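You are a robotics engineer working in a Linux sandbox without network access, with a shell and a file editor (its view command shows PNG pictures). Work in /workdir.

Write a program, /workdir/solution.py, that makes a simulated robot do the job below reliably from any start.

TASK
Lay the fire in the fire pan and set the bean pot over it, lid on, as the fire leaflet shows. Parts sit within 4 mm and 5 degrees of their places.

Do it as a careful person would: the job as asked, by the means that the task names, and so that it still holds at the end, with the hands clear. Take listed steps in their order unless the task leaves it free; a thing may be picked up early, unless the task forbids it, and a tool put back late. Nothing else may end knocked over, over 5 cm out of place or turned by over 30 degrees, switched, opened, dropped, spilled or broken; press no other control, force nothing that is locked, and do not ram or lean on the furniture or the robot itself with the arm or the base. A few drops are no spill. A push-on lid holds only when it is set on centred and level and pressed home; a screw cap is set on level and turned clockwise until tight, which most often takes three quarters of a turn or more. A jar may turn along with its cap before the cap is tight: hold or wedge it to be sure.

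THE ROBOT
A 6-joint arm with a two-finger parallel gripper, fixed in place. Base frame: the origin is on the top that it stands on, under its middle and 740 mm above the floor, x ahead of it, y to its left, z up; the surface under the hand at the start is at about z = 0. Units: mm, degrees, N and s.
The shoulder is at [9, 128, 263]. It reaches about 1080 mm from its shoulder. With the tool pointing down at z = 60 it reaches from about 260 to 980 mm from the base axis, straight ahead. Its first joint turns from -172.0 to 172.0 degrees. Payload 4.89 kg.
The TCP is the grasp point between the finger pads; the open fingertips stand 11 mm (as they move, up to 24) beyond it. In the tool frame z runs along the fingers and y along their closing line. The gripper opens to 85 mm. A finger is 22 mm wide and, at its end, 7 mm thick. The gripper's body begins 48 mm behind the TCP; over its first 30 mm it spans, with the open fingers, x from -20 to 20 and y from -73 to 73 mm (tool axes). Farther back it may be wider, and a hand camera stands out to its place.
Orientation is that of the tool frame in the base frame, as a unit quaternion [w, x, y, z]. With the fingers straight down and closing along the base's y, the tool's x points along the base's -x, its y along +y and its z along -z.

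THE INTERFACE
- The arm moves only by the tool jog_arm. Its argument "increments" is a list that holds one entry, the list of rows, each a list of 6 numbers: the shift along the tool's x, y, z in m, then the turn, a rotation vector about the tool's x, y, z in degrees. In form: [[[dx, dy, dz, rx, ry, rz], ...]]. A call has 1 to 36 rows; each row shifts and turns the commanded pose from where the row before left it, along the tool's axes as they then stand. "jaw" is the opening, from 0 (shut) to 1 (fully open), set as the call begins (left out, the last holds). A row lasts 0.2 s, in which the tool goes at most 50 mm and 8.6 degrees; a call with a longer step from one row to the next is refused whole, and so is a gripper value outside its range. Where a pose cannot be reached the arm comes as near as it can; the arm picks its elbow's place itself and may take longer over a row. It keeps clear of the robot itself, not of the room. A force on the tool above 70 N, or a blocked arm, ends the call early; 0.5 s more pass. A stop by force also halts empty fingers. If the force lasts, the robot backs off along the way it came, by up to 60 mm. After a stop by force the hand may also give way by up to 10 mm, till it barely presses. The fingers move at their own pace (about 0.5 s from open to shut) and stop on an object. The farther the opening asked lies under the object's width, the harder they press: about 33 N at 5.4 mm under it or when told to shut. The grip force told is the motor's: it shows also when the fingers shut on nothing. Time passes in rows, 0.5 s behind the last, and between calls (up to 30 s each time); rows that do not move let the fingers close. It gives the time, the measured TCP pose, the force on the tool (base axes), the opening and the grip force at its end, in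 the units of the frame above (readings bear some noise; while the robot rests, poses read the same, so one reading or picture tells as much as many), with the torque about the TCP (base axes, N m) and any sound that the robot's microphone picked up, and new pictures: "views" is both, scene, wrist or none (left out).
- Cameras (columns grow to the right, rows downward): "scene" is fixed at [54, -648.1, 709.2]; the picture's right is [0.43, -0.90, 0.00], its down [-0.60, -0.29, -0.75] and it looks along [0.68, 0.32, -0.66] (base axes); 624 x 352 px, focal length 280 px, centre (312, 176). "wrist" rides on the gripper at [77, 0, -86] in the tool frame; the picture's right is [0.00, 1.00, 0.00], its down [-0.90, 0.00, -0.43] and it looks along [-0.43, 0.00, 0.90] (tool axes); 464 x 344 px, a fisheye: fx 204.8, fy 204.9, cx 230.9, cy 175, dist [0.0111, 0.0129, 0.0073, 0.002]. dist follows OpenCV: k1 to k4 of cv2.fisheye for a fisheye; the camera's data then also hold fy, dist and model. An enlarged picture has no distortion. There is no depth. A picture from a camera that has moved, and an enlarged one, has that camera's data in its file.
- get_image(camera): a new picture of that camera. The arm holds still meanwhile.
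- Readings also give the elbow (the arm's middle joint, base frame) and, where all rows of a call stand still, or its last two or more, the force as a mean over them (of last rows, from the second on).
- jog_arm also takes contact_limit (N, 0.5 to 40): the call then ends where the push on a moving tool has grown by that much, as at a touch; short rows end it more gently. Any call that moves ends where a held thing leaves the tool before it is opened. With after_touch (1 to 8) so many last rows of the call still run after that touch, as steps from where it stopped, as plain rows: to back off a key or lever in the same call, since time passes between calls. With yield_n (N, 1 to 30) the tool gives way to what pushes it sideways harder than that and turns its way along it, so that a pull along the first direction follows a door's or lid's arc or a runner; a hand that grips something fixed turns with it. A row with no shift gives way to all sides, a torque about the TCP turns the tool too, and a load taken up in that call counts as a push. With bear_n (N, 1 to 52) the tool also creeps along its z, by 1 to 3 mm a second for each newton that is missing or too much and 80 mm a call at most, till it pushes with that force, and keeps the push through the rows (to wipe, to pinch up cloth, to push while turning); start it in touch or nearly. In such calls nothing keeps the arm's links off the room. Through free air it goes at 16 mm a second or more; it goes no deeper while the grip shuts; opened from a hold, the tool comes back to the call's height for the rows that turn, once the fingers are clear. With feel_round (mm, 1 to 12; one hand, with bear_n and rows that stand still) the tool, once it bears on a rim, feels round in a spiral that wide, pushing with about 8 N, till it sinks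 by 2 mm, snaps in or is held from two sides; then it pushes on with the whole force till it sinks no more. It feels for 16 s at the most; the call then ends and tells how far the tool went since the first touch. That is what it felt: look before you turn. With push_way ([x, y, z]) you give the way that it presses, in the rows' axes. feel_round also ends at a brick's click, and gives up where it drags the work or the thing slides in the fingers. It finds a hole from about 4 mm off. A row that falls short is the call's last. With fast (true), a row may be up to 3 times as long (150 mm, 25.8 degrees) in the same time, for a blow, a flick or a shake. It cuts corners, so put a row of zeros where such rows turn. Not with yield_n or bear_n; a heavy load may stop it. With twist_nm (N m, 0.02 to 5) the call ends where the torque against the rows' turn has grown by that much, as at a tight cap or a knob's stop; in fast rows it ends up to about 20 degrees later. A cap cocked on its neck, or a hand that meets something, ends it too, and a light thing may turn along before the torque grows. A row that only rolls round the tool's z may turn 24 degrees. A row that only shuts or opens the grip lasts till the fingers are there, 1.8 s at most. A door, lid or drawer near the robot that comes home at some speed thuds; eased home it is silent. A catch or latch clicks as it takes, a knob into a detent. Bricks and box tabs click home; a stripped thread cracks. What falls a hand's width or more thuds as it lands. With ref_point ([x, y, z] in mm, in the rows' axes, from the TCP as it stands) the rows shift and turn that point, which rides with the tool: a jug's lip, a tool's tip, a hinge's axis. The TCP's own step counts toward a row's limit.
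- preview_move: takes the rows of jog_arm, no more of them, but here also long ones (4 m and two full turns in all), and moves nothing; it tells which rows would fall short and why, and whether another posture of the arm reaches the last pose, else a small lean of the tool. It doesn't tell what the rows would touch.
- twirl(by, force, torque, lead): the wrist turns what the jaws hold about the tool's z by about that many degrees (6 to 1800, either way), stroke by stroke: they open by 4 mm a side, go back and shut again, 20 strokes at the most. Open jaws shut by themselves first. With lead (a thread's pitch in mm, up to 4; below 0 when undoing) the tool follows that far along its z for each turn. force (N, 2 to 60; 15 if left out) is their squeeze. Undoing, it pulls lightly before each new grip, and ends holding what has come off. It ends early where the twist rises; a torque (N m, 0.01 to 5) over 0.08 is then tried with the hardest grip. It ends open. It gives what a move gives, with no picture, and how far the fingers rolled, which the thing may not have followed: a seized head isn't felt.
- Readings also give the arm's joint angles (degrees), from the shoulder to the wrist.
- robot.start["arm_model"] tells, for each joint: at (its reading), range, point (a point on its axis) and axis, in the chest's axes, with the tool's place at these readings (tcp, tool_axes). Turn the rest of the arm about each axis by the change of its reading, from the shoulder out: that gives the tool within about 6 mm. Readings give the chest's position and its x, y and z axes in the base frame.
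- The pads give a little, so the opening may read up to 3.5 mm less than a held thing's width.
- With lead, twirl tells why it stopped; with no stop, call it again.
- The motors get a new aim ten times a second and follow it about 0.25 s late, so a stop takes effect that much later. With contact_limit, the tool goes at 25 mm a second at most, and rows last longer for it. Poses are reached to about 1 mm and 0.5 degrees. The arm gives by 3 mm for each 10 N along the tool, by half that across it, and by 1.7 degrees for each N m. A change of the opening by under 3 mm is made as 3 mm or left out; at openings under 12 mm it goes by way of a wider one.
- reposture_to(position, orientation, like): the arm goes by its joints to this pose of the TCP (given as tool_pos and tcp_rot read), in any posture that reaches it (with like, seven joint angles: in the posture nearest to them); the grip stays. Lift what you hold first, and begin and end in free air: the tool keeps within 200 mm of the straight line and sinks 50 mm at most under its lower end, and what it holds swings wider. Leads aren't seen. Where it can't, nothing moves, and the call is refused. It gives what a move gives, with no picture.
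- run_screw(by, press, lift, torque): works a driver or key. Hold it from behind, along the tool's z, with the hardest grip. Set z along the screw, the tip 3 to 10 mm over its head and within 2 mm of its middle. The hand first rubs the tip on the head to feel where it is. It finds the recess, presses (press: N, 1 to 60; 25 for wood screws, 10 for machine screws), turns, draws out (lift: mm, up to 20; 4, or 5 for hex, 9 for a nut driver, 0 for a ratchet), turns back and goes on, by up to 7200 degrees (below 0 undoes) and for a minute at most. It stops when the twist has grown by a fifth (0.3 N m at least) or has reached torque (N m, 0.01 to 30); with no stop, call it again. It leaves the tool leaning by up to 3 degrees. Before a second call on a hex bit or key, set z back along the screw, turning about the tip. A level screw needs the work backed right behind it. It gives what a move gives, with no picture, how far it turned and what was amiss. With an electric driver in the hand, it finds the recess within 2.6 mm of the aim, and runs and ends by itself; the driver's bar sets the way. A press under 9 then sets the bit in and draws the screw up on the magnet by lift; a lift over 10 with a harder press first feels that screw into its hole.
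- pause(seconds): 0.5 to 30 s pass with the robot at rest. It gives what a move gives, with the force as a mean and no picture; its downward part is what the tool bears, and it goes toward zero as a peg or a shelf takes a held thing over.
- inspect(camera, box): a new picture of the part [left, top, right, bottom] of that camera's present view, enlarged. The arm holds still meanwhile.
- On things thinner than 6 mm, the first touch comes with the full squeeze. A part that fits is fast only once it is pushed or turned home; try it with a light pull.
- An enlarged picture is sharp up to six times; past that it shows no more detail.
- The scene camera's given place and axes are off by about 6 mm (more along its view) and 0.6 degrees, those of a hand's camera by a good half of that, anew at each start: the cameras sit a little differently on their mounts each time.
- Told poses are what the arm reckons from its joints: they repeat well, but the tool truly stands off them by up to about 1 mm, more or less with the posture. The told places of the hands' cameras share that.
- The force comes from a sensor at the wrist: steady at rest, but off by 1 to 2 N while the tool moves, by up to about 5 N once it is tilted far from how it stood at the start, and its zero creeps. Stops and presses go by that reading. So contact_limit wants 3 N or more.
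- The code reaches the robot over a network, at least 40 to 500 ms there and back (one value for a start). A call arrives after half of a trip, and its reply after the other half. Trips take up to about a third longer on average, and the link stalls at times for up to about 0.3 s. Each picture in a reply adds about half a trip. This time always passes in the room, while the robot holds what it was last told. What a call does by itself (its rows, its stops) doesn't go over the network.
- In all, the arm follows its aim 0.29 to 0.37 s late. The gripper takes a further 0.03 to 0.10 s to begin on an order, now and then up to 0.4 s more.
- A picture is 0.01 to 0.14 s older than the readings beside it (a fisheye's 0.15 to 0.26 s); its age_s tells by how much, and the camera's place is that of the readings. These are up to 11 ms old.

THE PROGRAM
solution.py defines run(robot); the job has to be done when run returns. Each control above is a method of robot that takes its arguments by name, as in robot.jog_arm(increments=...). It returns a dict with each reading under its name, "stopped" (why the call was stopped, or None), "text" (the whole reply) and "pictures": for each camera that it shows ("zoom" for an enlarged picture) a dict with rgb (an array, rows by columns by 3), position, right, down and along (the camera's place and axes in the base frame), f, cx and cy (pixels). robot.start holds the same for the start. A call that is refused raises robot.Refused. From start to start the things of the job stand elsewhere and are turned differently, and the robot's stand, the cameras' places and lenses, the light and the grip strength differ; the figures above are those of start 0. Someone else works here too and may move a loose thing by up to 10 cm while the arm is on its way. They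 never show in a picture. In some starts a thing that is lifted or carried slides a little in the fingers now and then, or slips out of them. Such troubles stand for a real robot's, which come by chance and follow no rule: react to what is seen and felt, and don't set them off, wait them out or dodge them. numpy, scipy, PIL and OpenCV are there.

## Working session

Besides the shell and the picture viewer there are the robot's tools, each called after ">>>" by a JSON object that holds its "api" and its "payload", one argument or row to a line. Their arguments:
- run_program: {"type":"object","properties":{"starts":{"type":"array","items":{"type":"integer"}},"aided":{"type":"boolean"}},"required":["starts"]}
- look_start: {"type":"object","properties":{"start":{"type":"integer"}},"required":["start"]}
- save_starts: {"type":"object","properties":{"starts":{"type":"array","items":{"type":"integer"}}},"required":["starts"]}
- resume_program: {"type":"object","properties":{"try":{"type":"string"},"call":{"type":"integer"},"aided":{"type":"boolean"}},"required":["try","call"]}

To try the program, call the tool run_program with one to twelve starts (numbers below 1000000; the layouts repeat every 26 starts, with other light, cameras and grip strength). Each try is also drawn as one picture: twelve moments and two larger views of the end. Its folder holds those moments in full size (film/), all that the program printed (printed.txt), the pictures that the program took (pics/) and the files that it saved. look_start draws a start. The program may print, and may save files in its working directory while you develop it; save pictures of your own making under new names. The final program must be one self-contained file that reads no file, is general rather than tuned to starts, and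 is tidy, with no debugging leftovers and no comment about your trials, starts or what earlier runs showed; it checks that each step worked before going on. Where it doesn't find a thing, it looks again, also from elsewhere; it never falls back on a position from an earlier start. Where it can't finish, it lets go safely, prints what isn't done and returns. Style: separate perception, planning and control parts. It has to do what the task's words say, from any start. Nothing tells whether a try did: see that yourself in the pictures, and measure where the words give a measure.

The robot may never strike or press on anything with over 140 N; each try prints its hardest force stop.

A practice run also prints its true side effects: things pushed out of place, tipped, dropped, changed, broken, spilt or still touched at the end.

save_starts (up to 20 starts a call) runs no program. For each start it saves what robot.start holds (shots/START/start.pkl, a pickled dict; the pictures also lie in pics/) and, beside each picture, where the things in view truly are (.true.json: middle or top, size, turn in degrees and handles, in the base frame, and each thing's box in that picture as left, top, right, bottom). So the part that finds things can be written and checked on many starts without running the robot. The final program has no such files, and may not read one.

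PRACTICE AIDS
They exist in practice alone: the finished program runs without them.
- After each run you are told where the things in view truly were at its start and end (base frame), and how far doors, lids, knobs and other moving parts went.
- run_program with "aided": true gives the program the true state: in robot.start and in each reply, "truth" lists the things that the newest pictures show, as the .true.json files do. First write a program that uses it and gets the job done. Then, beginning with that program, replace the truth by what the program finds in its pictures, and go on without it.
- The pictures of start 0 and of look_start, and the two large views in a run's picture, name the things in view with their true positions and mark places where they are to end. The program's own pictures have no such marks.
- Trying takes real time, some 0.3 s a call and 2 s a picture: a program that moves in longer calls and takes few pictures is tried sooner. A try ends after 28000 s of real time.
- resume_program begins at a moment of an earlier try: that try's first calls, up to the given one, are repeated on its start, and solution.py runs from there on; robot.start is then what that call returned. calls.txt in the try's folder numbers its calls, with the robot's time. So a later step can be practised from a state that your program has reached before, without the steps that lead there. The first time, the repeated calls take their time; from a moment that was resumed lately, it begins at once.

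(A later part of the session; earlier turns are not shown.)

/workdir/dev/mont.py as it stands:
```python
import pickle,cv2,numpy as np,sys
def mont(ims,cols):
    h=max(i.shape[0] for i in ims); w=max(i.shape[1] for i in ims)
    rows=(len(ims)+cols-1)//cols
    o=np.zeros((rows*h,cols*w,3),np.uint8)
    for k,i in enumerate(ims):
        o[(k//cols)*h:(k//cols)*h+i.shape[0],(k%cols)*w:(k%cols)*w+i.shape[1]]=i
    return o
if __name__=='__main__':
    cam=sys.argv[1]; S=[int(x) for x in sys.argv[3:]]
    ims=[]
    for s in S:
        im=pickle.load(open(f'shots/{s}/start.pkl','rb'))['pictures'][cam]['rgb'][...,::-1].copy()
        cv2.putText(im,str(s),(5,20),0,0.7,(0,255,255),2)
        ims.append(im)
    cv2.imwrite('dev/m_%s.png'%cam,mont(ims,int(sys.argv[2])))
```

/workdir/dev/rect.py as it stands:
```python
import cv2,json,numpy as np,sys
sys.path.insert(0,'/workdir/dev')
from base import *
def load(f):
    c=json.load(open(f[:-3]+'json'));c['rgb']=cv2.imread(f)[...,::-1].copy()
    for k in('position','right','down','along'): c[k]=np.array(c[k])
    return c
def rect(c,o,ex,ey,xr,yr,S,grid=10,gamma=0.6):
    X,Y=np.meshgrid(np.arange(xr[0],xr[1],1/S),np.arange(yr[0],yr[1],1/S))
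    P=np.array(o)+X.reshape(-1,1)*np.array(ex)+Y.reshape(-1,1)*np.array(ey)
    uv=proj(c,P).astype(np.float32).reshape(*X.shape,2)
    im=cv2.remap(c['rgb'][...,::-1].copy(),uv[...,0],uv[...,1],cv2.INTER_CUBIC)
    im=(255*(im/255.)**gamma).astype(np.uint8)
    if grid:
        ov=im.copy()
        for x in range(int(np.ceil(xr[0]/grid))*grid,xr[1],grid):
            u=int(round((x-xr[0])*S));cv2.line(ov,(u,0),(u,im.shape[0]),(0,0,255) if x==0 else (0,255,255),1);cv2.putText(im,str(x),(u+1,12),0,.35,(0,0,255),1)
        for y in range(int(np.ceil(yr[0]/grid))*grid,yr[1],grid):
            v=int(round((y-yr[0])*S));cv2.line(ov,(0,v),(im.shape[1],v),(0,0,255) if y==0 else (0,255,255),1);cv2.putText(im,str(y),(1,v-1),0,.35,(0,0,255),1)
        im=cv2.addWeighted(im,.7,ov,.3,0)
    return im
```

```bash
cd /workdir; cat runs/009_start4/printed.txt
```

```text
[]
[215, -104, 200] 8 {'stopped': None, 'text': "would fall short: row 6, 7, 8 (row 6: the arm would meet the robot's body; short by 34.0 mm and 0.0 degrees; no clear posture reaches the last pose from here; it does with the tool turned by [-11.0, 11.0, 0.0] degrees about the base axes)", 'would fall short': "row 6, 7, 8 (row 6: the arm would meet the robot's body; short by 34.0 mm and 0.0 degrees; no clear posture reaches the last pose from here; it does with the tool turned by [-11.0, 11.0, 0.0] degrees about the base axes)", 'truth': [{'name': 'fire grate', 'centre': [750.0, 93.0, 18.0], 'size': [130.0, 130.0, 11.0], 'yaw': 0.0, 'tilt': 0, 'foot_top_z': [12.0, 23.0]}, {'name': 'fire starter', 'centre': [304.0, -85.0, 27.0], 'size': [30.0, 30.0, 30.0], 'yaw': -6.0, 'tilt': 0, 'foot_top_z': [12.0, 42.0]}, {'name': 'kindling stick', 'centre': [474.0, -85.0, 21.0], 'size': [125.0, 18.0, 18.0], 'yaw': -177.0, 'tilt': 0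, 'foot_top_z': [12.0, 30.0]}, {'name': 'kindling stick', 'centre': [470.0, -160.0, 21.0], 'size': [125.0, 18.0, 18.0], 'yaw': -174.0, 'tilt': 0, 'foot_top_z': [12.0, 30.0]}, {'name': 'kindling stick', 'centre': [740.0, -40.0, 21.0], 'size': [125.0, 18.0, 18.0], 'yaw': 0.0, 'tilt': 0, 'foot_top_z': [12.0, 30.0]}, {'name': 'kindling stick', 'centre': [740.0, -89.0, 21.0], 'size': [125.0, 18.0, 18.0], 'yaw': 0.0, 'tilt': 0, 'foot_top_z': [12.0, 30.0]}, {'name': 'kindling stick', 'centre': [740.0, -138.0, 21.0], 'size': [125.0, 18.0, 18.0], 'yaw': 0.0, 'tilt': 0, 'foot_top_z': [12.0, 30.0]}, {'name': 'kindling stick', 'centre': [897.0, -40.0, 21.0], 'size': [125.0, 18.0, 18.0], 'yaw': 0.0, 'tilt': 0, 'foot_top_z': [12.0, 30.0]}, {'name': 'kindling stick', 'centre': [956.0, 20.0, 21.0], 'size': [125.0, 18.0, 18.0], 'yaw': -9.0, 'tilt': 0, 'foot_top_z': [12.0, 30.0]}, {'name': 'kindling stick', 'centre': [897.0, -138.0, 21.0], 'size': [125.0, 18.0, 18.0], 'yaw': 0.0, 'tilt': 0, 'foot_top_z': [12.0, 30.0]}, {'name': 'steel leg', 'centre': [380.0, -17.0, 76.0], 'size': [20.0, 20.0, 128.0], 'yaw': 0.0, 'tilt': 0, 'foot_top_z': [12.0, 140.0]}, {'name': 'steel leg', 'centre': [380.0, 38.0, 76.0], 'size': [20.0, 20.0, 128.0], 'yaw': 0.0, 'tilt': 0, 'foot_top_z': [12.0, 140.0]}, {'name': 'steel leg', 'centre': [380.0, 93.0, 76.0], 'size': [20.0, 20.0, 128.0], 'yaw': 0.0, 'tilt': 0, 'foot_top_z': [12.0, 140.0]}, {'name': 'steel leg', 'centre': [380.0, 148.0, 76.0], 'size': [20.0, 20.0, 128.0], 'yaw': 0.0, 'tilt': 0, 'foot_top_z': [12.0, 140.0]}, {'name': 'pot ring', 'centre': [230.0, 73.0, 25.0], 'size': [189.0, 188.0, 8.0], 'yaw': 0.0, 'tilt': 0, 'foot_top_z': [21.0, 29.0]}, {'name': 'blue bean pot', 'centre': [904.0, 155.0, 40.0], 'size': [98.0, 132.0, 56.0], 'yaw': 156.0, 'tilt':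 0, 'foot_top_z': [12.0, 68.0]}], 'pictures': {}}
[215, -104, 55] 11 {'stopped': None, 'text': "would fall short: row 6, 7, 8, 9, 10, 11 (row 6: the arm would meet the robot's body; short by 34.0 mm and 0.0 degrees; no clear posture reaches the last pose from here; it does with the tool turned by [-11.0, 11.0, 0.0] degrees about the base axes)", 'would fall short': "row 6, 7, 8, 9, 10, 11 (row 6: the arm would meet the robot's body; short by 34.0 mm and 0.0 degrees; no clear posture reaches the last pose from here; it does with the tool turned by [-11.0, 11.0, 0.0] degrees about the base axes)", 'truth': [{'name': 'fire grate', 'centre': [750.0, 93.0, 18.0], 'size': [130.0, 130.0, 11.0], 'yaw': 0.0, 'tilt': 0, 'foot_top_z': [12.0, 23.0]}, {'name': 'fire starter', 'centre': [304.0, -85.0, 27.0], 'size': [30.0, 30.0, 30.0], 'yaw': -6.0, 'tilt': 0, 'foot_top_z': [12.0, 42.0]}, {'name': 'kindling stick', 'centre': [474.0, -85.0, 21.0], 'size': [125.0, 18.0, 18.0], 'yaw': -177.0, 'tilt': 0, 'foot_top_z': [12.0, 30.0]}, {'name': 'kindling stick', 'centre': [470.0, -160.0, 21.0], 'size': [125.0, 18.0, 18.0], 'yaw': -174.0, 'tilt': 0, 'foot_top_z': [12.0, 30.0]}, {'name': 'kindling stick', 'centre': [740.0, -40.0, 21.0], 'size': [125.0, 18.0, 18.0], 'yaw': 0.0, 'tilt': 0, 'foot_top_z': [12.0, 30.0]}, {'name': 'kindling stick', 'centre': [740.0, -89.0, 21.0], 'size': [125.0, 18.0, 18.0], 'yaw': 0.0, 'tilt': 0, 'foot_top_z': [12.0, 30.0]}, {'name': 'kindling stick', 'centre': [740.0, -138.0, 21.0], 'size': [125.0, 18.0, 18.0], 'yaw': 0.0, 'tilt': 0, 'foot_top_z': [12.0, 30.0]}, {'name': 'kindling stick', 'centre': [897.0, -40.0, 21.0], 'size': [125.0, 18.0, 18.0], 'yaw': 0.0, 'tilt': 0, 'foot_top_z': [12.0, 30.0]}, {'name': 'kindling stick', 'centre': [956.0, 20.0, 21.0], 'size':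 [125.0, 18.0, 18.0], 'yaw': -9.0, 'tilt': 0, 'foot_top_z': [12.0, 30.0]}, {'name': 'kindling stick', 'centre': [897.0, -138.0, 21.0], 'size': [125.0, 18.0, 18.0], 'yaw': 0.0, 'tilt': 0, 'foot_top_z': [12.0, 30.0]}, {'name': 'steel leg', 'centre': [380.0, -17.0, 76.0], 'size': [20.0, 20.0, 128.0], 'yaw': 0.0, 'tilt': 0, 'foot_top_z': [12.0, 140.0]}, {'name': 'steel leg', 'centre': [380.0, 38.0, 76.0], 'size': [20.0, 20.0, 128.0], 'yaw': 0.0, 'tilt': 0, 'foot_top_z': [12.0, 140.0]}, {'name': 'steel leg', 'centre': [380.0, 93.0, 76.0], 'size': [20.0, 20.0, 128.0], 'yaw': 0.0, 'tilt': 0, 'foot_top_z': [12.0, 140.0]}, {'name': 'steel leg', 'centre': [380.0, 148.0, 76.0], 'size': [20.0, 20.0, 128.0], 'yaw': 0.0, 'tilt': 0, 'foot_top_z': [12.0, 140.0]}, {'name': 'pot ring', 'centre': [230.0, 73.0, 25.0], 'size': [189.0, 188.0, 8.0], 'yaw': 0.0, 'tilt': 0, 'foot_top_z': [21.0, 29.0]}, {'name': 'blue bean pot', 'centre': [904.0, 155.0, 40.0], 'size': [98.0, 132.0, 56.0], 'yaw': 156.0, 'tilt': 0, 'foot_top_z': [12.0, 68.0]}], 'pictures': {}}
[215, -4, 55] 11 {'stopped': None, 'text': "would fall short: row 6, 7, 8, 9, 10, 11 (row 6: the arm would meet the robot's body; short by 37.0 mm and 0.0 degrees; no clear posture reaches the last pose from here; it does with the tool turned by [0.0, 30.0, 0.0] degrees about the base axes)", 'would fall short': "row 6, 7, 8, 9, 10, 11 (row 6: the arm would meet the robot's body; short by 37.0 mm and 0.0 degrees; no clear posture reaches the last pose from here; it does with the tool turned by [0.0, 30.0, 0.0] degrees about the base axes)", 'truth': [{'name': 'fire grate', 'centre': [750.0, 93.0, 18.0], 'size': [130.0, 130.0, 11.0], 'yaw': 0.0, 'tilt': 0, 'foot_top_z': [12.0, 23.0]}, {'name': 'fire starter', 'centre': [304.0, -85.0, 27.0], 'size':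 [30.0, 30.0, 30.0], 'yaw': -6.0, 'tilt': 0, 'foot_top_z': [12.0, 42.0]}, {'name': 'kindling stick', 'centre': [474.0, -85.0, 21.0], 'size': [125.0, 18.0, 18.0], 'yaw': -177.0, 'tilt': 0, 'foot_top_z': [12.0, 30.0]}, {'name': 'kindling stick', 'centre': [470.0, -160.0, 21.0], 'size': [125.0, 18.0, 18.0], 'yaw': -174.0, 'tilt': 0, 'foot_top_z': [12.0, 30.0]}, {'name': 'kindling stick', 'centre': [740.0, -40.0, 21.0], 'size': [125.0, 18.0, 18.0], 'yaw': 0.0, 'tilt': 0, 'foot_top_z': [12.0, 30.0]}, {'name': 'kindling stick', 'centre': [740.0, -89.0, 21.0], 'size': [125.0, 18.0, 18.0], 'yaw': 0.0, 'tilt': 0, 'foot_top_z': [12.0, 30.0]}, {'name': 'kindling stick', 'centre': [740.0, -138.0, 21.0], 'size': [125.0, 18.0, 18.0], 'yaw': 0.0, 'tilt': 0, 'foot_top_z': [12.0, 30.0]}, {'name': 'kindling stick', 'centre': [897.0, -40.0, 21.0], 'size': [125.0, 18.0, 18.0], 'yaw': 0.0, 'tilt': 0, 'foot_top_z': [12.0, 30.0]}, {'name': 'kindling stick', 'centre': [956.0, 20.0, 21.0], 'size': [125.0, 18.0, 18.0], 'yaw': -9.0, 'tilt': 0, 'foot_top_z': [12.0, 30.0]}, {'name': 'kindling stick', 'centre': [897.0, -138.0, 21.0], 'size': [125.0, 18.0, 18.0], 'yaw': 0.0, 'tilt': 0, 'foot_top_z': [12.0, 30.0]}, {'name': 'steel leg', 'centre': [380.0, -17.0, 76.0], 'size': [20.0, 20.0, 128.0], 'yaw': 0.0, 'tilt': 0, 'foot_top_z': [12.0, 140.0]}, {'name': 'steel leg', 'centre': [380.0, 38.0, 76.0], 'size': [20.0, 20.0, 128.0], 'yaw': 0.0, 'tilt': 0, 'foot_top_z': [12.0, 140.0]}, {'name': 'steel leg', 'centre': [380.0, 93.0, 76.0], 'size': [20.0, 20.0, 128.0], 'yaw': 0.0, 'tilt': 0, 'foot_top_z': [12.0, 140.0]}, {'name': 'steel leg', 'centre': [380.0, 148.0, 76.0], 'size': [20.0, 20.0, 128.0], 'yaw': 0.0, 'tilt': 0, 'foot_top_z': [12.0, 140.0]}, {'name': 'pot ring', 'centre': [230.0, 73.0, 25.0], 'size':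 [189.0, 188.0, 8.0], 'yaw': 0.0, 'tilt': 0, 'foot_top_z': [21.0, 29.0]}, {'name': 'blue bean pot', 'centre': [904.0, 155.0, 40.0], 'size': [98.0, 132.0, 56.0], 'yaw': 156.0, 'tilt': 0, 'foot_top_z': [12.0, 68.0]}], 'pictures': {}}
[215, -4, 55] 11 {'stopped': None, 'text': "would fall short: row 7, 8, 9, 10, 11 (row 7: the arm would meet the robot's body; short by 24.0 mm and 0.0 degrees; another posture of the arm reaches the last pose)", 'would fall short': "row 7, 8, 9, 10, 11 (row 7: the arm would meet the robot's body; short by 24.0 mm and 0.0 degrees; another posture of the arm reaches the last pose)", 'truth': [{'name': 'fire grate', 'centre': [750.0, 93.0, 18.0], 'size': [130.0, 130.0, 11.0], 'yaw': 0.0, 'tilt': 0, 'foot_top_z': [12.0, 23.0]}, {'name': 'fire starter', 'centre': [304.0, -85.0, 27.0], 'size': [30.0, 30.0, 30.0], 'yaw': -6.0, 'tilt': 0, 'foot_top_z': [12.0, 42.0]}, {'name': 'kindling stick', 'centre': [474.0, -85.0, 21.0], 'size': [125.0, 18.0, 18.0], 'yaw': -177.0, 'tilt': 0, 'foot_top_z': [12.0, 30.0]}, {'name': 'kindling stick', 'centre': [470.0, -160.0, 21.0], 'size': [125.0, 18.0, 18.0], 'yaw': -174.0, 'tilt': 0, 'foot_top_z': [12.0, 30.0]}, {'name': 'kindling stick', 'centre': [740.0, -40.0, 21.0], 'size': [125.0, 18.0, 18.0], 'yaw': 0.0, 'tilt': 0, 'foot_top_z': [12.0, 30.0]}, {'name': 'kindling stick', 'centre': [740.0, -89.0, 21.0], 'size': [125.0, 18.0, 18.0], 'yaw': 0.0, 'tilt': 0, 'foot_top_z': [12.0, 30.0]}, {'name': 'kindling stick', 'centre': [740.0, -138.0, 21.0], 'size': [125.0, 18.0, 18.0], 'yaw': 0.0, 'tilt': 0, 'foot_top_z': [12.0, 30.0]}, {'name': 'kindling stick', 'centre': [897.0, -40.0, 21.0], 'size': [125.0, 18.0, 18.0], 'yaw': 0.0, 'tilt': 0, 'foot_top_z': [12.0, 30.0]}, {'name': 'kindling stick', 'centre': [956.0, 20.0, 21.0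], 'size': [125.0, 18.0, 18.0], 'yaw': -9.0, 'tilt': 0, 'foot_top_z': [12.0, 30.0]}, {'name': 'kindling stick', 'centre': [897.0, -138.0, 21.0], 'size': [125.0, 18.0, 18.0], 'yaw': 0.0, 'tilt': 0, 'foot_top_z': [12.0, 30.0]}, {'name': 'steel leg', 'centre': [380.0, -17.0, 76.0], 'size': [20.0, 20.0, 128.0], 'yaw': 0.0, 'tilt': 0, 'foot_top_z': [12.0, 140.0]}, {'name': 'steel leg', 'centre': [380.0, 38.0, 76.0], 'size': [20.0, 20.0, 128.0], 'yaw': 0.0, 'tilt': 0, 'foot_top_z': [12.0, 140.0]}, {'name': 'steel leg', 'centre': [380.0, 93.0, 76.0], 'size': [20.0, 20.0, 128.0], 'yaw': 0.0, 'tilt': 0, 'foot_top_z': [12.0, 140.0]}, {'name': 'steel leg', 'centre': [380.0, 148.0, 76.0], 'size': [20.0, 20.0, 128.0], 'yaw': 0.0, 'tilt': 0, 'foot_top_z': [12.0, 140.0]}, {'name': 'pot ring', 'centre': [230.0, 73.0, 25.0], 'size': [189.0, 188.0, 8.0], 'yaw': 0.0, 'tilt': 0, 'foot_top_z': [21.0, 29.0]}, {'name': 'blue bean pot', 'centre': [904.0, 155.0, 40.0], 'size': [98.0, 132.0, 56.0], 'yaw': 156.0, 'tilt': 0, 'foot_top_z': [12.0, 68.0]}], 'pictures': {}}
[215, -4, 55] 11 {'stopped': None, 'text': 'every row is in reach', 'every row is in reach': '', 'truth': [{'name': 'fire grate', 'centre': [750.0, 93.0, 18.0], 'size': [130.0, 130.0, 11.0], 'yaw': 0.0, 'tilt': 0, 'foot_top_z': [12.0, 23.0]}, {'name': 'fire starter', 'centre': [304.0, -85.0, 27.0], 'size': [30.0, 30.0, 30.0], 'yaw': -6.0, 'tilt': 0, 'foot_top_z': [12.0, 42.0]}, {'name': 'kindling stick', 'centre': [474.0, -85.0, 21.0], 'size': [125.0, 18.0, 18.0], 'yaw': -177.0, 'tilt': 0, 'foot_top_z': [12.0, 30.0]}, {'name': 'kindling stick', 'centre': [470.0, -160.0, 21.0], 'size': [125.0, 18.0, 18.0], 'yaw': -174.0, 'tilt': 0, 'foot_top_z': [12.0, 30.0]}, {'name': 'kindling stick', 'centre': [740.0, -40.0, 21.0], 'size': [125.0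, 18.0, 18.0], 'yaw': 0.0, 'tilt': 0, 'foot_top_z': [12.0, 30.0]}, {'name': 'kindling stick', 'centre': [740.0, -89.0, 21.0], 'size': [125.0, 18.0, 18.0], 'yaw': 0.0, 'tilt': 0, 'foot_top_z': [12.0, 30.0]}, {'name': 'kindling stick', 'centre': [740.0, -138.0, 21.0], 'size': [125.0, 18.0, 18.0], 'yaw': 0.0, 'tilt': 0, 'foot_top_z': [12.0, 30.0]}, {'name': 'kindling stick', 'centre': [897.0, -40.0, 21.0], 'size': [125.0, 18.0, 18.0], 'yaw': 0.0, 'tilt': 0, 'foot_top_z': [12.0, 30.0]}, {'name': 'kindling stick', 'centre': [956.0, 20.0, 21.0], 'size': [125.0, 18.0, 18.0], 'yaw': -9.0, 'tilt': 0, 'foot_top_z': [12.0, 30.0]}, {'name': 'kindling stick', 'centre': [897.0, -138.0, 21.0], 'size': [125.0, 18.0, 18.0], 'yaw': 0.0, 'tilt': 0, 'foot_top_z': [12.0, 30.0]}, {'name': 'steel leg', 'centre': [380.0, -17.0, 76.0], 'size': [20.0, 20.0, 128.0], 'yaw': 0.0, 'tilt': 0, 'foot_top_z': [12.0, 140.0]}, {'name': 'steel leg', 'centre': [380.0, 38.0, 76.0], 'size': [20.0, 20.0, 128.0], 'yaw': 0.0, 'tilt': 0, 'foot_top_z': [12.0, 140.0]}, {'name': 'steel leg', 'centre': [380.0, 93.0, 76.0], 'size': [20.0, 20.0, 128.0], 'yaw': 0.0, 'tilt': 0, 'foot_top_z': [12.0, 140.0]}, {'name': 'steel leg', 'centre': [380.0, 148.0, 76.0], 'size': [20.0, 20.0, 128.0], 'yaw': 0.0, 'tilt': 0, 'foot_top_z': [12.0, 140.0]}, {'name': 'pot ring', 'centre': [230.0, 73.0, 25.0], 'size': [189.0, 188.0, 8.0], 'yaw': 0.0, 'tilt': 0, 'foot_top_z': [21.0, 29.0]}, {'name': 'blue bean pot', 'centre': [904.0, 155.0, 40.0], 'size': [98.0, 132.0, 56.0], 'yaw': 156.0, 'tilt': 0, 'foot_top_z': [12.0, 68.0]}], 'pictures': {}}
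[215, -4, 55] 12 {'stopped': None, 'text': "would fall short: row 7, 8, 9, 10, 11, 12 (row 7: the arm would meet the robot's body; short by 8.0 mm and 2.0 degrees; no clear posture reaches the last pose from here; it does with the tool turned by [2.0, 14.0, 4.0] degrees about the base axes)", 'would fall short': "row 7, 8, 9, 10, 11, 12 (row 7: the arm would meet the robot's body; short by 8.0 mm and 2.0 degrees; no clear posture reaches the last pose from here; it does with the tool turned by [2.0, 14.0, 4.0] degrees about the base axes)", 'truth': [{'name': 'fire grate', 'centre': [750.0, 93.0, 18.0], 'size': [130.0, 130.0, 11.0], 'yaw': 0.0, 'tilt': 0, 'foot_top_z': [12.0, 23.0]}, {'name': 'fire starter', 'centre': [304.0, -85.0, 27.0], 'size': [30.0, 30.0, 30.0], 'yaw': -6.0, 'tilt': 0, 'foot_top_z': [12.0, 42.0]}, {'name': 'kindling stick', 'centre': [474.0, -85.0, 21.0], 'size': [125.0, 18.0, 18.0], 'yaw': -177.0, 'tilt': 0, 'foot_top_z': [12.0, 30.0]}, {'name': 'kindling stick', 'centre': [470.0, -160.0, 21.0], 'size': [125.0, 18.0, 18.0], 'yaw': -174.0, 'tilt': 0, 'foot_top_z': [12.0, 30.0]}, {'name': 'kindling stick', 'centre': [740.0, -40.0, 21.0], 'size': [125.0, 18.0, 18.0], 'yaw': 0.0, 'tilt': 0, 'foot_top_z': [12.0, 30.0]}, {'name': 'kindling stick', 'centre': [740.0, -89.0, 21.0], 'size': [125.0, 18.0, 18.0], 'yaw': 0.0, 'tilt': 0, 'foot_top_z': [12.0, 30.0]}, {'name': 'kindling stick', 'centre': [740.0, -138.0, 21.0], 'size': [125.0, 18.0, 18.0], 'yaw': 0.0, 'tilt': 0, 'foot_top_z': [12.0, 30.0]}, {'name': 'kindling stick', 'centre': [897.0, -40.0, 21.0], 'size': [125.0, 18.0, 18.0], 'yaw': 0.0, 'tilt': 0, 'foot_top_z': [12.0, 30.0]}, {'name': 'kindling stick', 'centre': [956.0, 20.0, 21.0], 'size': [125.0, 18.0, 18.0], 'yaw': -9.0, 'tilt': 0, 'foot_top_z':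 [12.0, 30.0]}, {'name': 'kindling stick', 'centre': [897.0, -138.0, 21.0], 'size': [125.0, 18.0, 18.0], 'yaw': 0.0, 'tilt': 0, 'foot_top_z': [12.0, 30.0]}, {'name': 'steel leg', 'centre': [380.0, -17.0, 76.0], 'size': [20.0, 20.0, 128.0], 'yaw': 0.0, 'tilt': 0, 'foot_top_z': [12.0, 140.0]}, {'name': 'steel leg', 'centre': [380.0, 38.0, 76.0], 'size': [20.0, 20.0, 128.0], 'yaw': 0.0, 'tilt': 0, 'foot_top_z': [12.0, 140.0]}, {'name': 'steel leg', 'centre': [380.0, 93.0, 76.0], 'size': [20.0, 20.0, 128.0], 'yaw': 0.0, 'tilt': 0, 'foot_top_z': [12.0, 140.0]}, {'name': 'steel leg', 'centre': [380.0, 148.0, 76.0], 'size': [20.0, 20.0, 128.0], 'yaw': 0.0, 'tilt': 0, 'foot_top_z': [12.0, 140.0]}, {'name': 'pot ring', 'centre': [230.0, 73.0, 25.0], 'size': [189.0, 188.0, 8.0], 'yaw': 0.0, 'tilt': 0, 'foot_top_z': [21.0, 29.0]}, {'name': 'blue bean pot', 'centre': [904.0, 155.0, 40.0], 'size': [98.0, 132.0, 56.0], 'yaw': 156.0, 'tilt': 0, 'foot_top_z': [12.0, 68.0]}], 'pictures': {}}
< truncated 806 characters >ot_top_z': [12.0, 30.0]}, {'name': 'kindling stick', 'centre': [470.0, -160.0, 21.0], 'size': [125.0, 18.0, 18.0], 'yaw': -174.0, 'tilt': 0, 'foot_top_z': [12.0, 30.0]}, {'name': 'kindling stick', 'centre': [740.0, -40.0, 21.0], 'size': [125.0, 18.0, 18.0], 'yaw': 0.0, 'tilt': 0, 'foot_top_z': [12.0, 30.0]}, {'name': 'kindling stick', 'centre': [740.0, -89.0, 21.0], 'size': [125.0, 18.0, 18.0], 'yaw': 0.0, 'tilt': 0, 'foot_top_z': [12.0, 30.0]}, {'name': 'kindling stick', 'centre': [740.0, -138.0, 21.0], 'size': [125.0, 18.0, 18.0], 'yaw': 0.0, 'tilt': 0, 'foot_top_z': [12.0, 30.0]}, {'name': 'kindling stick', 'centre': [897.0, -40.0, 21.0], 'size': [125.0, 18.0, 18.0], 'yaw': 0.0, 'tilt': 0, 'foot_top_z': [12.0, 30.0]}, {'name': 'kindling stick', 'centre': [956.0, 20.0, 21.0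], 'size': [125.0, 18.0, 18.0], 'yaw': -9.0, 'tilt': 0, 'foot_top_z': [12.0, 30.0]}, {'name': 'kindling stick', 'centre': [897.0, -138.0, 21.0], 'size': [125.0, 18.0, 18.0], 'yaw': 0.0, 'tilt': 0, 'foot_top_z': [12.0, 30.0]}, {'name': 'steel leg', 'centre': [380.0, -17.0, 76.0], 'size': [20.0, 20.0, 128.0], 'yaw': 0.0, 'tilt': 0, 'foot_top_z': [12.0, 140.0]}, {'name': 'steel leg', 'centre': [380.0, 38.0, 76.0], 'size': [20.0, 20.0, 128.0], 'yaw': 0.0, 'tilt': 0, 'foot_top_z': [12.0, 140.0]}, {'name': 'steel leg', 'centre': [380.0, 93.0, 76.0], 'size': [20.0, 20.0, 128.0], 'yaw': 0.0, 'tilt': 0, 'foot_top_z': [12.0, 140.0]}, {'name': 'steel leg', 'centre': [380.0, 148.0, 76.0], 'size': [20.0, 20.0, 128.0], 'yaw': 0.0, 'tilt': 0, 'foot_top_z': [12.0, 140.0]}, {'name': 'pot ring', 'centre': [230.0, 73.0, 25.0], 'size': [189.0, 188.0, 8.0], 'yaw': 0.0, 'tilt': 0, 'foot_top_z': [21.0, 29.0]}, {'name': 'blue bean pot', 'centre': [904.0, 155.0, 40.0], 'size': [98.0, 132.0, 56.0], 'yaw': 156.0, 'tilt': 0, 'foot_top_z': [12.0, 68.0]}], 'pictures': {}}
[230, 73, 45] 11 {'stopped': None, 'text': "would fall short: row 7, 8, 9, 10, 11 (row 7: the arm would meet the robot's body; short by 40.0 mm and 0.0 degrees; no clear posture reaches the last pose from here; it does with the tool turned by [0.0, 15.0, 0.0] degrees about the base axes)", 'would fall short': "row 7, 8, 9, 10, 11 (row 7: the arm would meet the robot's body; short by 40.0 mm and 0.0 degrees; no clear posture reaches the last pose from here; it does with the tool turned by [0.0, 15.0, 0.0] degrees about the base axes)", 'truth': [{'name': 'fire grate', 'centre': [750.0, 93.0, 18.0], 'size': [130.0, 130.0, 11.0], 'yaw': 0.0, 'tilt': 0, 'foot_top_z': [12.0, 23.0]}, {'name': 'fire starter', 'centre': [304.0, -85.0, 27.0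], 'size': [30.0, 30.0, 30.0], 'yaw': -6.0, 'tilt': 0, 'foot_top_z': [12.0, 42.0]}, {'name': 'kindling stick', 'centre': [474.0, -85.0, 21.0], 'size': [125.0, 18.0, 18.0], 'yaw': -177.0, 'tilt': 0, 'foot_top_z': [12.0, 30.0]}, {'name': 'kindling stick', 'centre': [470.0, -160.0, 21.0], 'size': [125.0, 18.0, 18.0], 'yaw': -174.0, 'tilt': 0, 'foot_top_z': [12.0, 30.0]}, {'name': 'kindling stick', 'centre': [740.0, -40.0, 21.0], 'size': [125.0, 18.0, 18.0], 'yaw': 0.0, 'tilt': 0, 'foot_top_z': [12.0, 30.0]}, {'name': 'kindling stick', 'centre': [740.0, -89.0, 21.0], 'size': [125.0, 18.0, 18.0], 'yaw': 0.0, 'tilt': 0, 'foot_top_z': [12.0, 30.0]}, {'name': 'kindling stick', 'centre': [740.0, -138.0, 21.0], 'size': [125.0, 18.0, 18.0], 'yaw': 0.0, 'tilt': 0, 'foot_top_z': [12.0, 30.0]}, {'name': 'kindling stick', 'centre': [897.0, -40.0, 21.0], 'size': [125.0, 18.0, 18.0], 'yaw': 0.0, 'tilt': 0, 'foot_top_z': [12.0, 30.0]}, {'name': 'kindling stick', 'centre': [956.0, 20.0, 21.0], 'size': [125.0, 18.0, 18.0], 'yaw': -9.0, 'tilt': 0, 'foot_top_z': [12.0, 30.0]}, {'name': 'kindling stick', 'centre': [897.0, -138.0, 21.0], 'size': [125.0, 18.0, 18.0], 'yaw': 0.0, 'tilt': 0, 'foot_top_z': [12.0, 30.0]}, {'name': 'steel leg', 'centre': [380.0, -17.0, 76.0], 'size': [20.0, 20.0, 128.0], 'yaw': 0.0, 'tilt': 0, 'foot_top_z': [12.0, 140.0]}, {'name': 'steel leg', 'centre': [380.0, 38.0, 76.0], 'size': [20.0, 20.0, 128.0], 'yaw': 0.0, 'tilt': 0, 'foot_top_z': [12.0, 140.0]}, {'name': 'steel leg', 'centre': [380.0, 93.0, 76.0], 'size': [20.0, 20.0, 128.0], 'yaw': 0.0, 'tilt': 0, 'foot_top_z': [12.0, 140.0]}, {'name': 'steel leg', 'centre': [380.0, 148.0, 76.0], 'size': [20.0, 20.0, 128.0], 'yaw': 0.0, 'tilt': 0, 'foot_top_z': [12.0, 140.0]}, {'name': 'pot ring', 'centre': [230.0, 73.0, 25.0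], 'size': [189.0, 188.0, 8.0], 'yaw': 0.0, 'tilt': 0, 'foot_top_z': [21.0, 29.0]}, {'name': 'blue bean pot', 'centre': [904.0, 155.0, 40.0], 'size': [98.0, 132.0, 56.0], 'yaw': 156.0, 'tilt': 0, 'foot_top_z': [12.0, 68.0]}], 'pictures': {}}
[271, 73, 45] 17 {'stopped': None, 'text': "would fall short: row 15, 16, 17 (row 15: the arm would meet the robot's body; short by 28.0 mm and 0.0 degrees; another posture of the arm reaches the last pose)", 'would fall short': "row 15, 16, 17 (row 15: the arm would meet the robot's body; short by 28.0 mm and 0.0 degrees; another posture of the arm reaches the last pose)", 'truth': [{'name': 'fire grate', 'centre': [750.0, 93.0, 18.0], 'size': [130.0, 130.0, 11.0], 'yaw': 0.0, 'tilt': 0, 'foot_top_z': [12.0, 23.0]}, {'name': 'fire starter', 'centre': [304.0, -85.0, 27.0], 'size': [30.0, 30.0, 30.0], 'yaw': -6.0, 'tilt': 0, 'foot_top_z': [12.0, 42.0]}, {'name': 'kindling stick', 'centre': [474.0, -85.0, 21.0], 'size': [125.0, 18.0, 18.0], 'yaw': -177.0, 'tilt': 0, 'foot_top_z': [12.0, 30.0]}, {'name': 'kindling stick', 'centre': [470.0, -160.0, 21.0], 'size': [125.0, 18.0, 18.0], 'yaw': -174.0, 'tilt': 0, 'foot_top_z': [12.0, 30.0]}, {'name': 'kindling stick', 'centre': [740.0, -40.0, 21.0], 'size': [125.0, 18.0, 18.0], 'yaw': 0.0, 'tilt': 0, 'foot_top_z': [12.0, 30.0]}, {'name': 'kindling stick', 'centre': [740.0, -89.0, 21.0], 'size': [125.0, 18.0, 18.0], 'yaw': 0.0, 'tilt': 0, 'foot_top_z': [12.0, 30.0]}, {'name': 'kindling stick', 'centre': [740.0, -138.0, 21.0], 'size': [125.0, 18.0, 18.0], 'yaw': 0.0, 'tilt': 0, 'foot_top_z': [12.0, 30.0]}, {'name': 'kindling stick', 'centre': [897.0, -40.0, 21.0], 'size': [125.0, 18.0, 18.0], 'yaw': 0.0, 'tilt': 0, 'foot_top_z': [12.0, 30.0]}, {'name': 'kindling stick', 'centre': [956.0, 20.0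, 21.0], 'size': [125.0, 18.0, 18.0], 'yaw': -9.0, 'tilt': 0, 'foot_top_z': [12.0, 30.0]}, {'name': 'kindling stick', 'centre': [897.0, -138.0, 21.0], 'size': [125.0, 18.0, 18.0], 'yaw': 0.0, 'tilt': 0, 'foot_top_z': [12.0, 30.0]}, {'name': 'steel leg', 'centre': [380.0, -17.0, 76.0], 'size': [20.0, 20.0, 128.0], 'yaw': 0.0, 'tilt': 0, 'foot_top_z': [12.0, 140.0]}, {'name': 'steel leg', 'centre': [380.0, 38.0, 76.0], 'size': [20.0, 20.0, 128.0], 'yaw': 0.0, 'tilt': 0, 'foot_top_z': [12.0, 140.0]}, {'name': 'steel leg', 'centre': [380.0, 93.0, 76.0], 'size': [20.0, 20.0, 128.0], 'yaw': 0.0, 'tilt': 0, 'foot_top_z': [12.0, 140.0]}, {'name': 'steel leg', 'centre': [380.0, 148.0, 76.0], 'size': [20.0, 20.0, 128.0], 'yaw': 0.0, 'tilt': 0, 'foot_top_z': [12.0, 140.0]}, {'name': 'pot ring', 'centre': [230.0, 73.0, 25.0], 'size': [189.0, 188.0, 8.0], 'yaw': 0.0, 'tilt': 0, 'foot_top_z': [21.0, 29.0]}, {'name': 'blue bean pot', 'centre': [904.0, 155.0, 40.0], 'size': [98.0, 132.0, 56.0], 'yaw': 156.0, 'tilt': 0, 'foot_top_z': [12.0, 68.0]}], 'pictures': {}}
[1027, 59, 35] 18 {'stopped': None, 'text': 'would fall short: row 12, 13 (row 12: joint 3 at its end (1 is at the shoulder); short by 29.0 mm and 0.0 degrees; no clear posture reaches the last pose from here; it does with the tool turned by [0.0, -30.0, 0.0] degrees about the base axes)', 'would fall short': 'row 12, 13 (row 12: joint 3 at its end (1 is at the shoulder); short by 29.0 mm and 0.0 degrees; no clear posture reaches the last pose from here; it does with the tool turned by [0.0, -30.0, 0.0] degrees about the base axes)', 'truth': [{'name': 'fire grate', 'centre': [750.0, 93.0, 18.0], 'size': [130.0, 130.0, 11.0], 'yaw': 0.0, 'tilt': 0, 'foot_top_z': [12.0, 23.0]}, {'name': 'fire starter', 'centre': [304.0, -85.0,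 27.0], 'size': [30.0, 30.0, 30.0], 'yaw': -6.0, 'tilt': 0, 'foot_top_z': [12.0, 42.0]}, {'name': 'kindling stick', 'centre': [474.0, -85.0, 21.0], 'size': [125.0, 18.0, 18.0], 'yaw': -177.0, 'tilt': 0, 'foot_top_z': [12.0, 30.0]}, {'name': 'kindling stick', 'centre': [470.0, -160.0, 21.0], 'size': [125.0, 18.0, 18.0], 'yaw': -174.0, 'tilt': 0, 'foot_top_z': [12.0, 30.0]}, {'name': 'kindling stick', 'centre': [740.0, -40.0, 21.0], 'size': [125.0, 18.0, 18.0], 'yaw': 0.0, 'tilt': 0, 'foot_top_z': [12.0, 30.0]}, {'name': 'kindling stick', 'centre': [740.0, -89.0, 21.0], 'size': [125.0, 18.0, 18.0], 'yaw': 0.0, 'tilt': 0, 'foot_top_z': [12.0, 30.0]}, {'name': 'kindling stick', 'centre': [740.0, -138.0, 21.0], 'size': [125.0, 18.0, 18.0], 'yaw': 0.0, 'tilt': 0, 'foot_top_z': [12.0, 30.0]}, {'name': 'kindling stick', 'centre': [897.0, -40.0, 21.0], 'size': [125.0, 18.0, 18.0], 'yaw': 0.0, 'tilt': 0, 'foot_top_z': [12.0, 30.0]}, {'name': 'kindling stick', 'centre': [956.0, 20.0, 21.0], 'size': [125.0, 18.0, 18.0], 'yaw': -9.0, 'tilt': 0, 'foot_top_z': [12.0, 30.0]}, {'name': 'kindling stick', 'centre': [897.0, -138.0, 21.0], 'size': [125.0, 18.0, 18.0], 'yaw': 0.0, 'tilt': 0, 'foot_top_z': [12.0, 30.0]}, {'name': 'steel leg', 'centre': [380.0, -17.0, 76.0], 'size': [20.0, 20.0, 128.0], 'yaw': 0.0, 'tilt': 0, 'foot_top_z': [12.0, 140.0]}, {'name': 'steel leg', 'centre': [380.0, 38.0, 76.0], 'size': [20.0, 20.0, 128.0], 'yaw': 0.0, 'tilt': 0, 'foot_top_z': [12.0, 140.0]}, {'name': 'steel leg', 'centre': [380.0, 93.0, 76.0], 'size': [20.0, 20.0, 128.0], 'yaw': 0.0, 'tilt': 0, 'foot_top_z': [12.0, 140.0]}, {'name': 'steel leg', 'centre': [380.0, 148.0, 76.0], 'size': [20.0, 20.0, 128.0], 'yaw': 0.0, 'tilt': 0, 'foot_top_z': [12.0, 140.0]}, {'name': 'pot ring', 'centre': [230.0, 73.0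, 25.0], 'size': [189.0, 188.0, 8.0], 'yaw': 0.0, 'tilt': 0, 'foot_top_z': [21.0, 29.0]}, {'name': 'blue bean pot', 'centre': [904.0, 155.0, 40.0], 'size': [98.0, 132.0, 56.0], 'yaw': 156.0, 'tilt': 0, 'foot_top_z': [12.0, 68.0]}], 'pictures': {}}
[1060, 59, 35] 19 {'stopped': None, 'text': 'would fall short: row 12, 13, 14 (row 12: joint 3 at its end (1 is at the shoulder); short by 19.0 mm and 0.0 degrees; no clear posture reaches the last pose from here)', 'would fall short': 'row 12, 13, 14 (row 12: joint 3 at its end (1 is at the shoulder); short by 19.0 mm and 0.0 degrees; no clear posture reaches the last pose from here)', 'truth': [{'name': 'fire grate', 'centre': [750.0, 93.0, 18.0], 'size': [130.0, 130.0, 11.0], 'yaw': 0.0, 'tilt': 0, 'foot_top_z': [12.0, 23.0]}, {'name': 'fire starter', 'centre': [304.0, -85.0, 27.0], 'size': [30.0, 30.0, 30.0], 'yaw': -6.0, 'tilt': 0, 'foot_top_z': [12.0, 42.0]}, {'name': 'kindling stick', 'centre': [474.0, -85.0, 21.0], 'size': [125.0, 18.0, 18.0], 'yaw': -177.0, 'tilt': 0, 'foot_top_z': [12.0, 30.0]}, {'name': 'kindling stick', 'centre': [470.0, -160.0, 21.0], 'size': [125.0, 18.0, 18.0], 'yaw': -174.0, 'tilt': 0, 'foot_top_z': [12.0, 30.0]}, {'name': 'kindling stick', 'centre': [740.0, -40.0, 21.0], 'size': [125.0, 18.0, 18.0], 'yaw': 0.0, 'tilt': 0, 'foot_top_z': [12.0, 30.0]}, {'name': 'kindling stick', 'centre': [740.0, -89.0, 21.0], 'size': [125.0, 18.0, 18.0], 'yaw': 0.0, 'tilt': 0, 'foot_top_z': [12.0, 30.0]}, {'name': 'kindling stick', 'centre': [740.0, -138.0, 21.0], 'size': [125.0, 18.0, 18.0], 'yaw': 0.0, 'tilt': 0, 'foot_top_z': [12.0, 30.0]}, {'name': 'kindling stick', 'centre': [897.0, -40.0, 21.0], 'size': [125.0, 18.0, 18.0], 'yaw': 0.0, 'tilt': 0, 'foot_top_z': [12.0, 30.0]}, {'name': 'kindling stick', 'centre':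 [956.0, 20.0, 21.0], 'size': [125.0, 18.0, 18.0], 'yaw': -9.0, 'tilt': 0, 'foot_top_z': [12.0, 30.0]}, {'name': 'kindling stick', 'centre': [897.0, -138.0, 21.0], 'size': [125.0, 18.0, 18.0], 'yaw': 0.0, 'tilt': 0, 'foot_top_z': [12.0, 30.0]}, {'name': 'steel leg', 'centre': [380.0, -17.0, 76.0], 'size': [20.0, 20.0, 128.0], 'yaw': 0.0, 'tilt': 0, 'foot_top_z': [12.0, 140.0]}, {'name': 'steel leg', 'centre': [380.0, 38.0, 76.0], 'size': [20.0, 20.0, 128.0], 'yaw': 0.0, 'tilt': 0, 'foot_top_z': [12.0, 140.0]}, {'name': 'steel leg', 'centre': [380.0, 93.0, 76.0], 'size': [20.0, 20.0, 128.0], 'yaw': 0.0, 'tilt': 0, 'foot_top_z': [12.0, 140.0]}, {'name': 'steel leg', 'centre': [380.0, 148.0, 76.0], 'size': [20.0, 20.0, 128.0], 'yaw': 0.0, 'tilt': 0, 'foot_top_z': [12.0, 140.0]}, {'name': 'pot ring', 'centre': [230.0, 73.0, 25.0], 'size': [189.0, 188.0, 8.0], 'yaw': 0.0, 'tilt': 0, 'foot_top_z': [21.0, 29.0]}, {'name': 'blue bean pot', 'centre': [904.0, 155.0, 40.0], 'size': [98.0, 132.0, 56.0], 'yaw': 156.0, 'tilt': 0, 'foot_top_z': [12.0, 68.0]}], 'pictures': {}}
{'stopped': None, 'text': "time_s: 5.4\ntool_pos: [254.1, -3.8, 208.5]\ntcp_rot: [0.001, 0.0, 1.0, 0.0]\ncontact_force: [0.8, -0.1, -1.1]\nmoment: [0.01, 0.12, 0.0]\ngrip_width: 85.1\ngrasp_force: 0.0\njoint angles: [-44.8, -55.0, 0.0, 153.3, 98.4, 90.0, -44.9]\nelbow: [-182.0, 249.9, 507.1]\nout of reach, approached as far as the arm can: row 6 (row 6: the arm would meet the robot's body; short by 40.0 mm and 0.0 degrees)\njoints allow a turn about the tool's z of: [0.0, 0.0]\nchest position: [0.1, 0.3, 262.8]\nchest axes: [[1.0, 0.0, 0.0], [0.0, 1.0, 0.0], [0.0, 0.0, 1.0]]", 'time_s': 5.4, 'tool_pos': [254.1, -3.8, 208.5], 'tcp_rot': [0.001, 0.0, 1.0, 0.0], 'contact_force': [0.8, -0.1, -1.1], 'moment': [0.01, 0.12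, 0.0], 'grip_width': 85.1, 'grasp_force': 0.0, 'joint angles': [-44.8, -55.0, 0.0, 153.3, 98.4, 90.0, -44.9], 'elbow': [-182.0, 249.9, 507.1], 'out of reach, approached as far as the arm can': "row 6 (row 6: the arm would meet the robot's body; short by 40.0 mm and 0.0 degrees)", "joints allow a turn about the tool's z of": [0.0, 0.0], 'chest position': [0.1, 0.3, 262.8], 'chest axes': [[1.0, 0.0, 0.0], [0.0, 1.0, 0.0], [0.0, 0.0, 1.0]], 'pictures': {}}
```

```bash
cd /workdir; python3 - <<'E'
import sys; sys.path.insert(0,'dev')
from rect import *
from mont import mont
L=lambda n:load(f'runs/007_start3/pics/{n}_zoom.png')
X,Y,Z=np.eye(3)
ims=[rect(L('005'),[610,143,40],X,-Y,(-115,115),(-115,115),4),
rect(L('005'),[610,143,20],X,-Y,(-115,115),(-115,115),4),
rect(L('010'),[800,143,23],X,-Y,(-76,76),(-76,76),6),
rect(L('027'),[280,123,29],X,-Y,(-115,115),(-115,115),4)]
cv2.imwrite('dev/a.png',mont(ims,2))
ims=[rect(L('024'),[430,33,0],X,-Z,(-30,30),(-150,0),6),rect(L('021'),[430,88,0],Y,-Z,(-30,30),(-150,0),6),
rect(L('017'),[950,133,0],[np.sin(np.radians(60)),-np.cos(np.radians(60)),0],-Z,(-75,75),(-110,20),6)]
cv2.imwrite('dev/b.png',np.hstack([np.pad(i,((0,900-i.shape[0]),(0,0),(0,0))) for i in ims]))
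E
```

```text
(no output)
```

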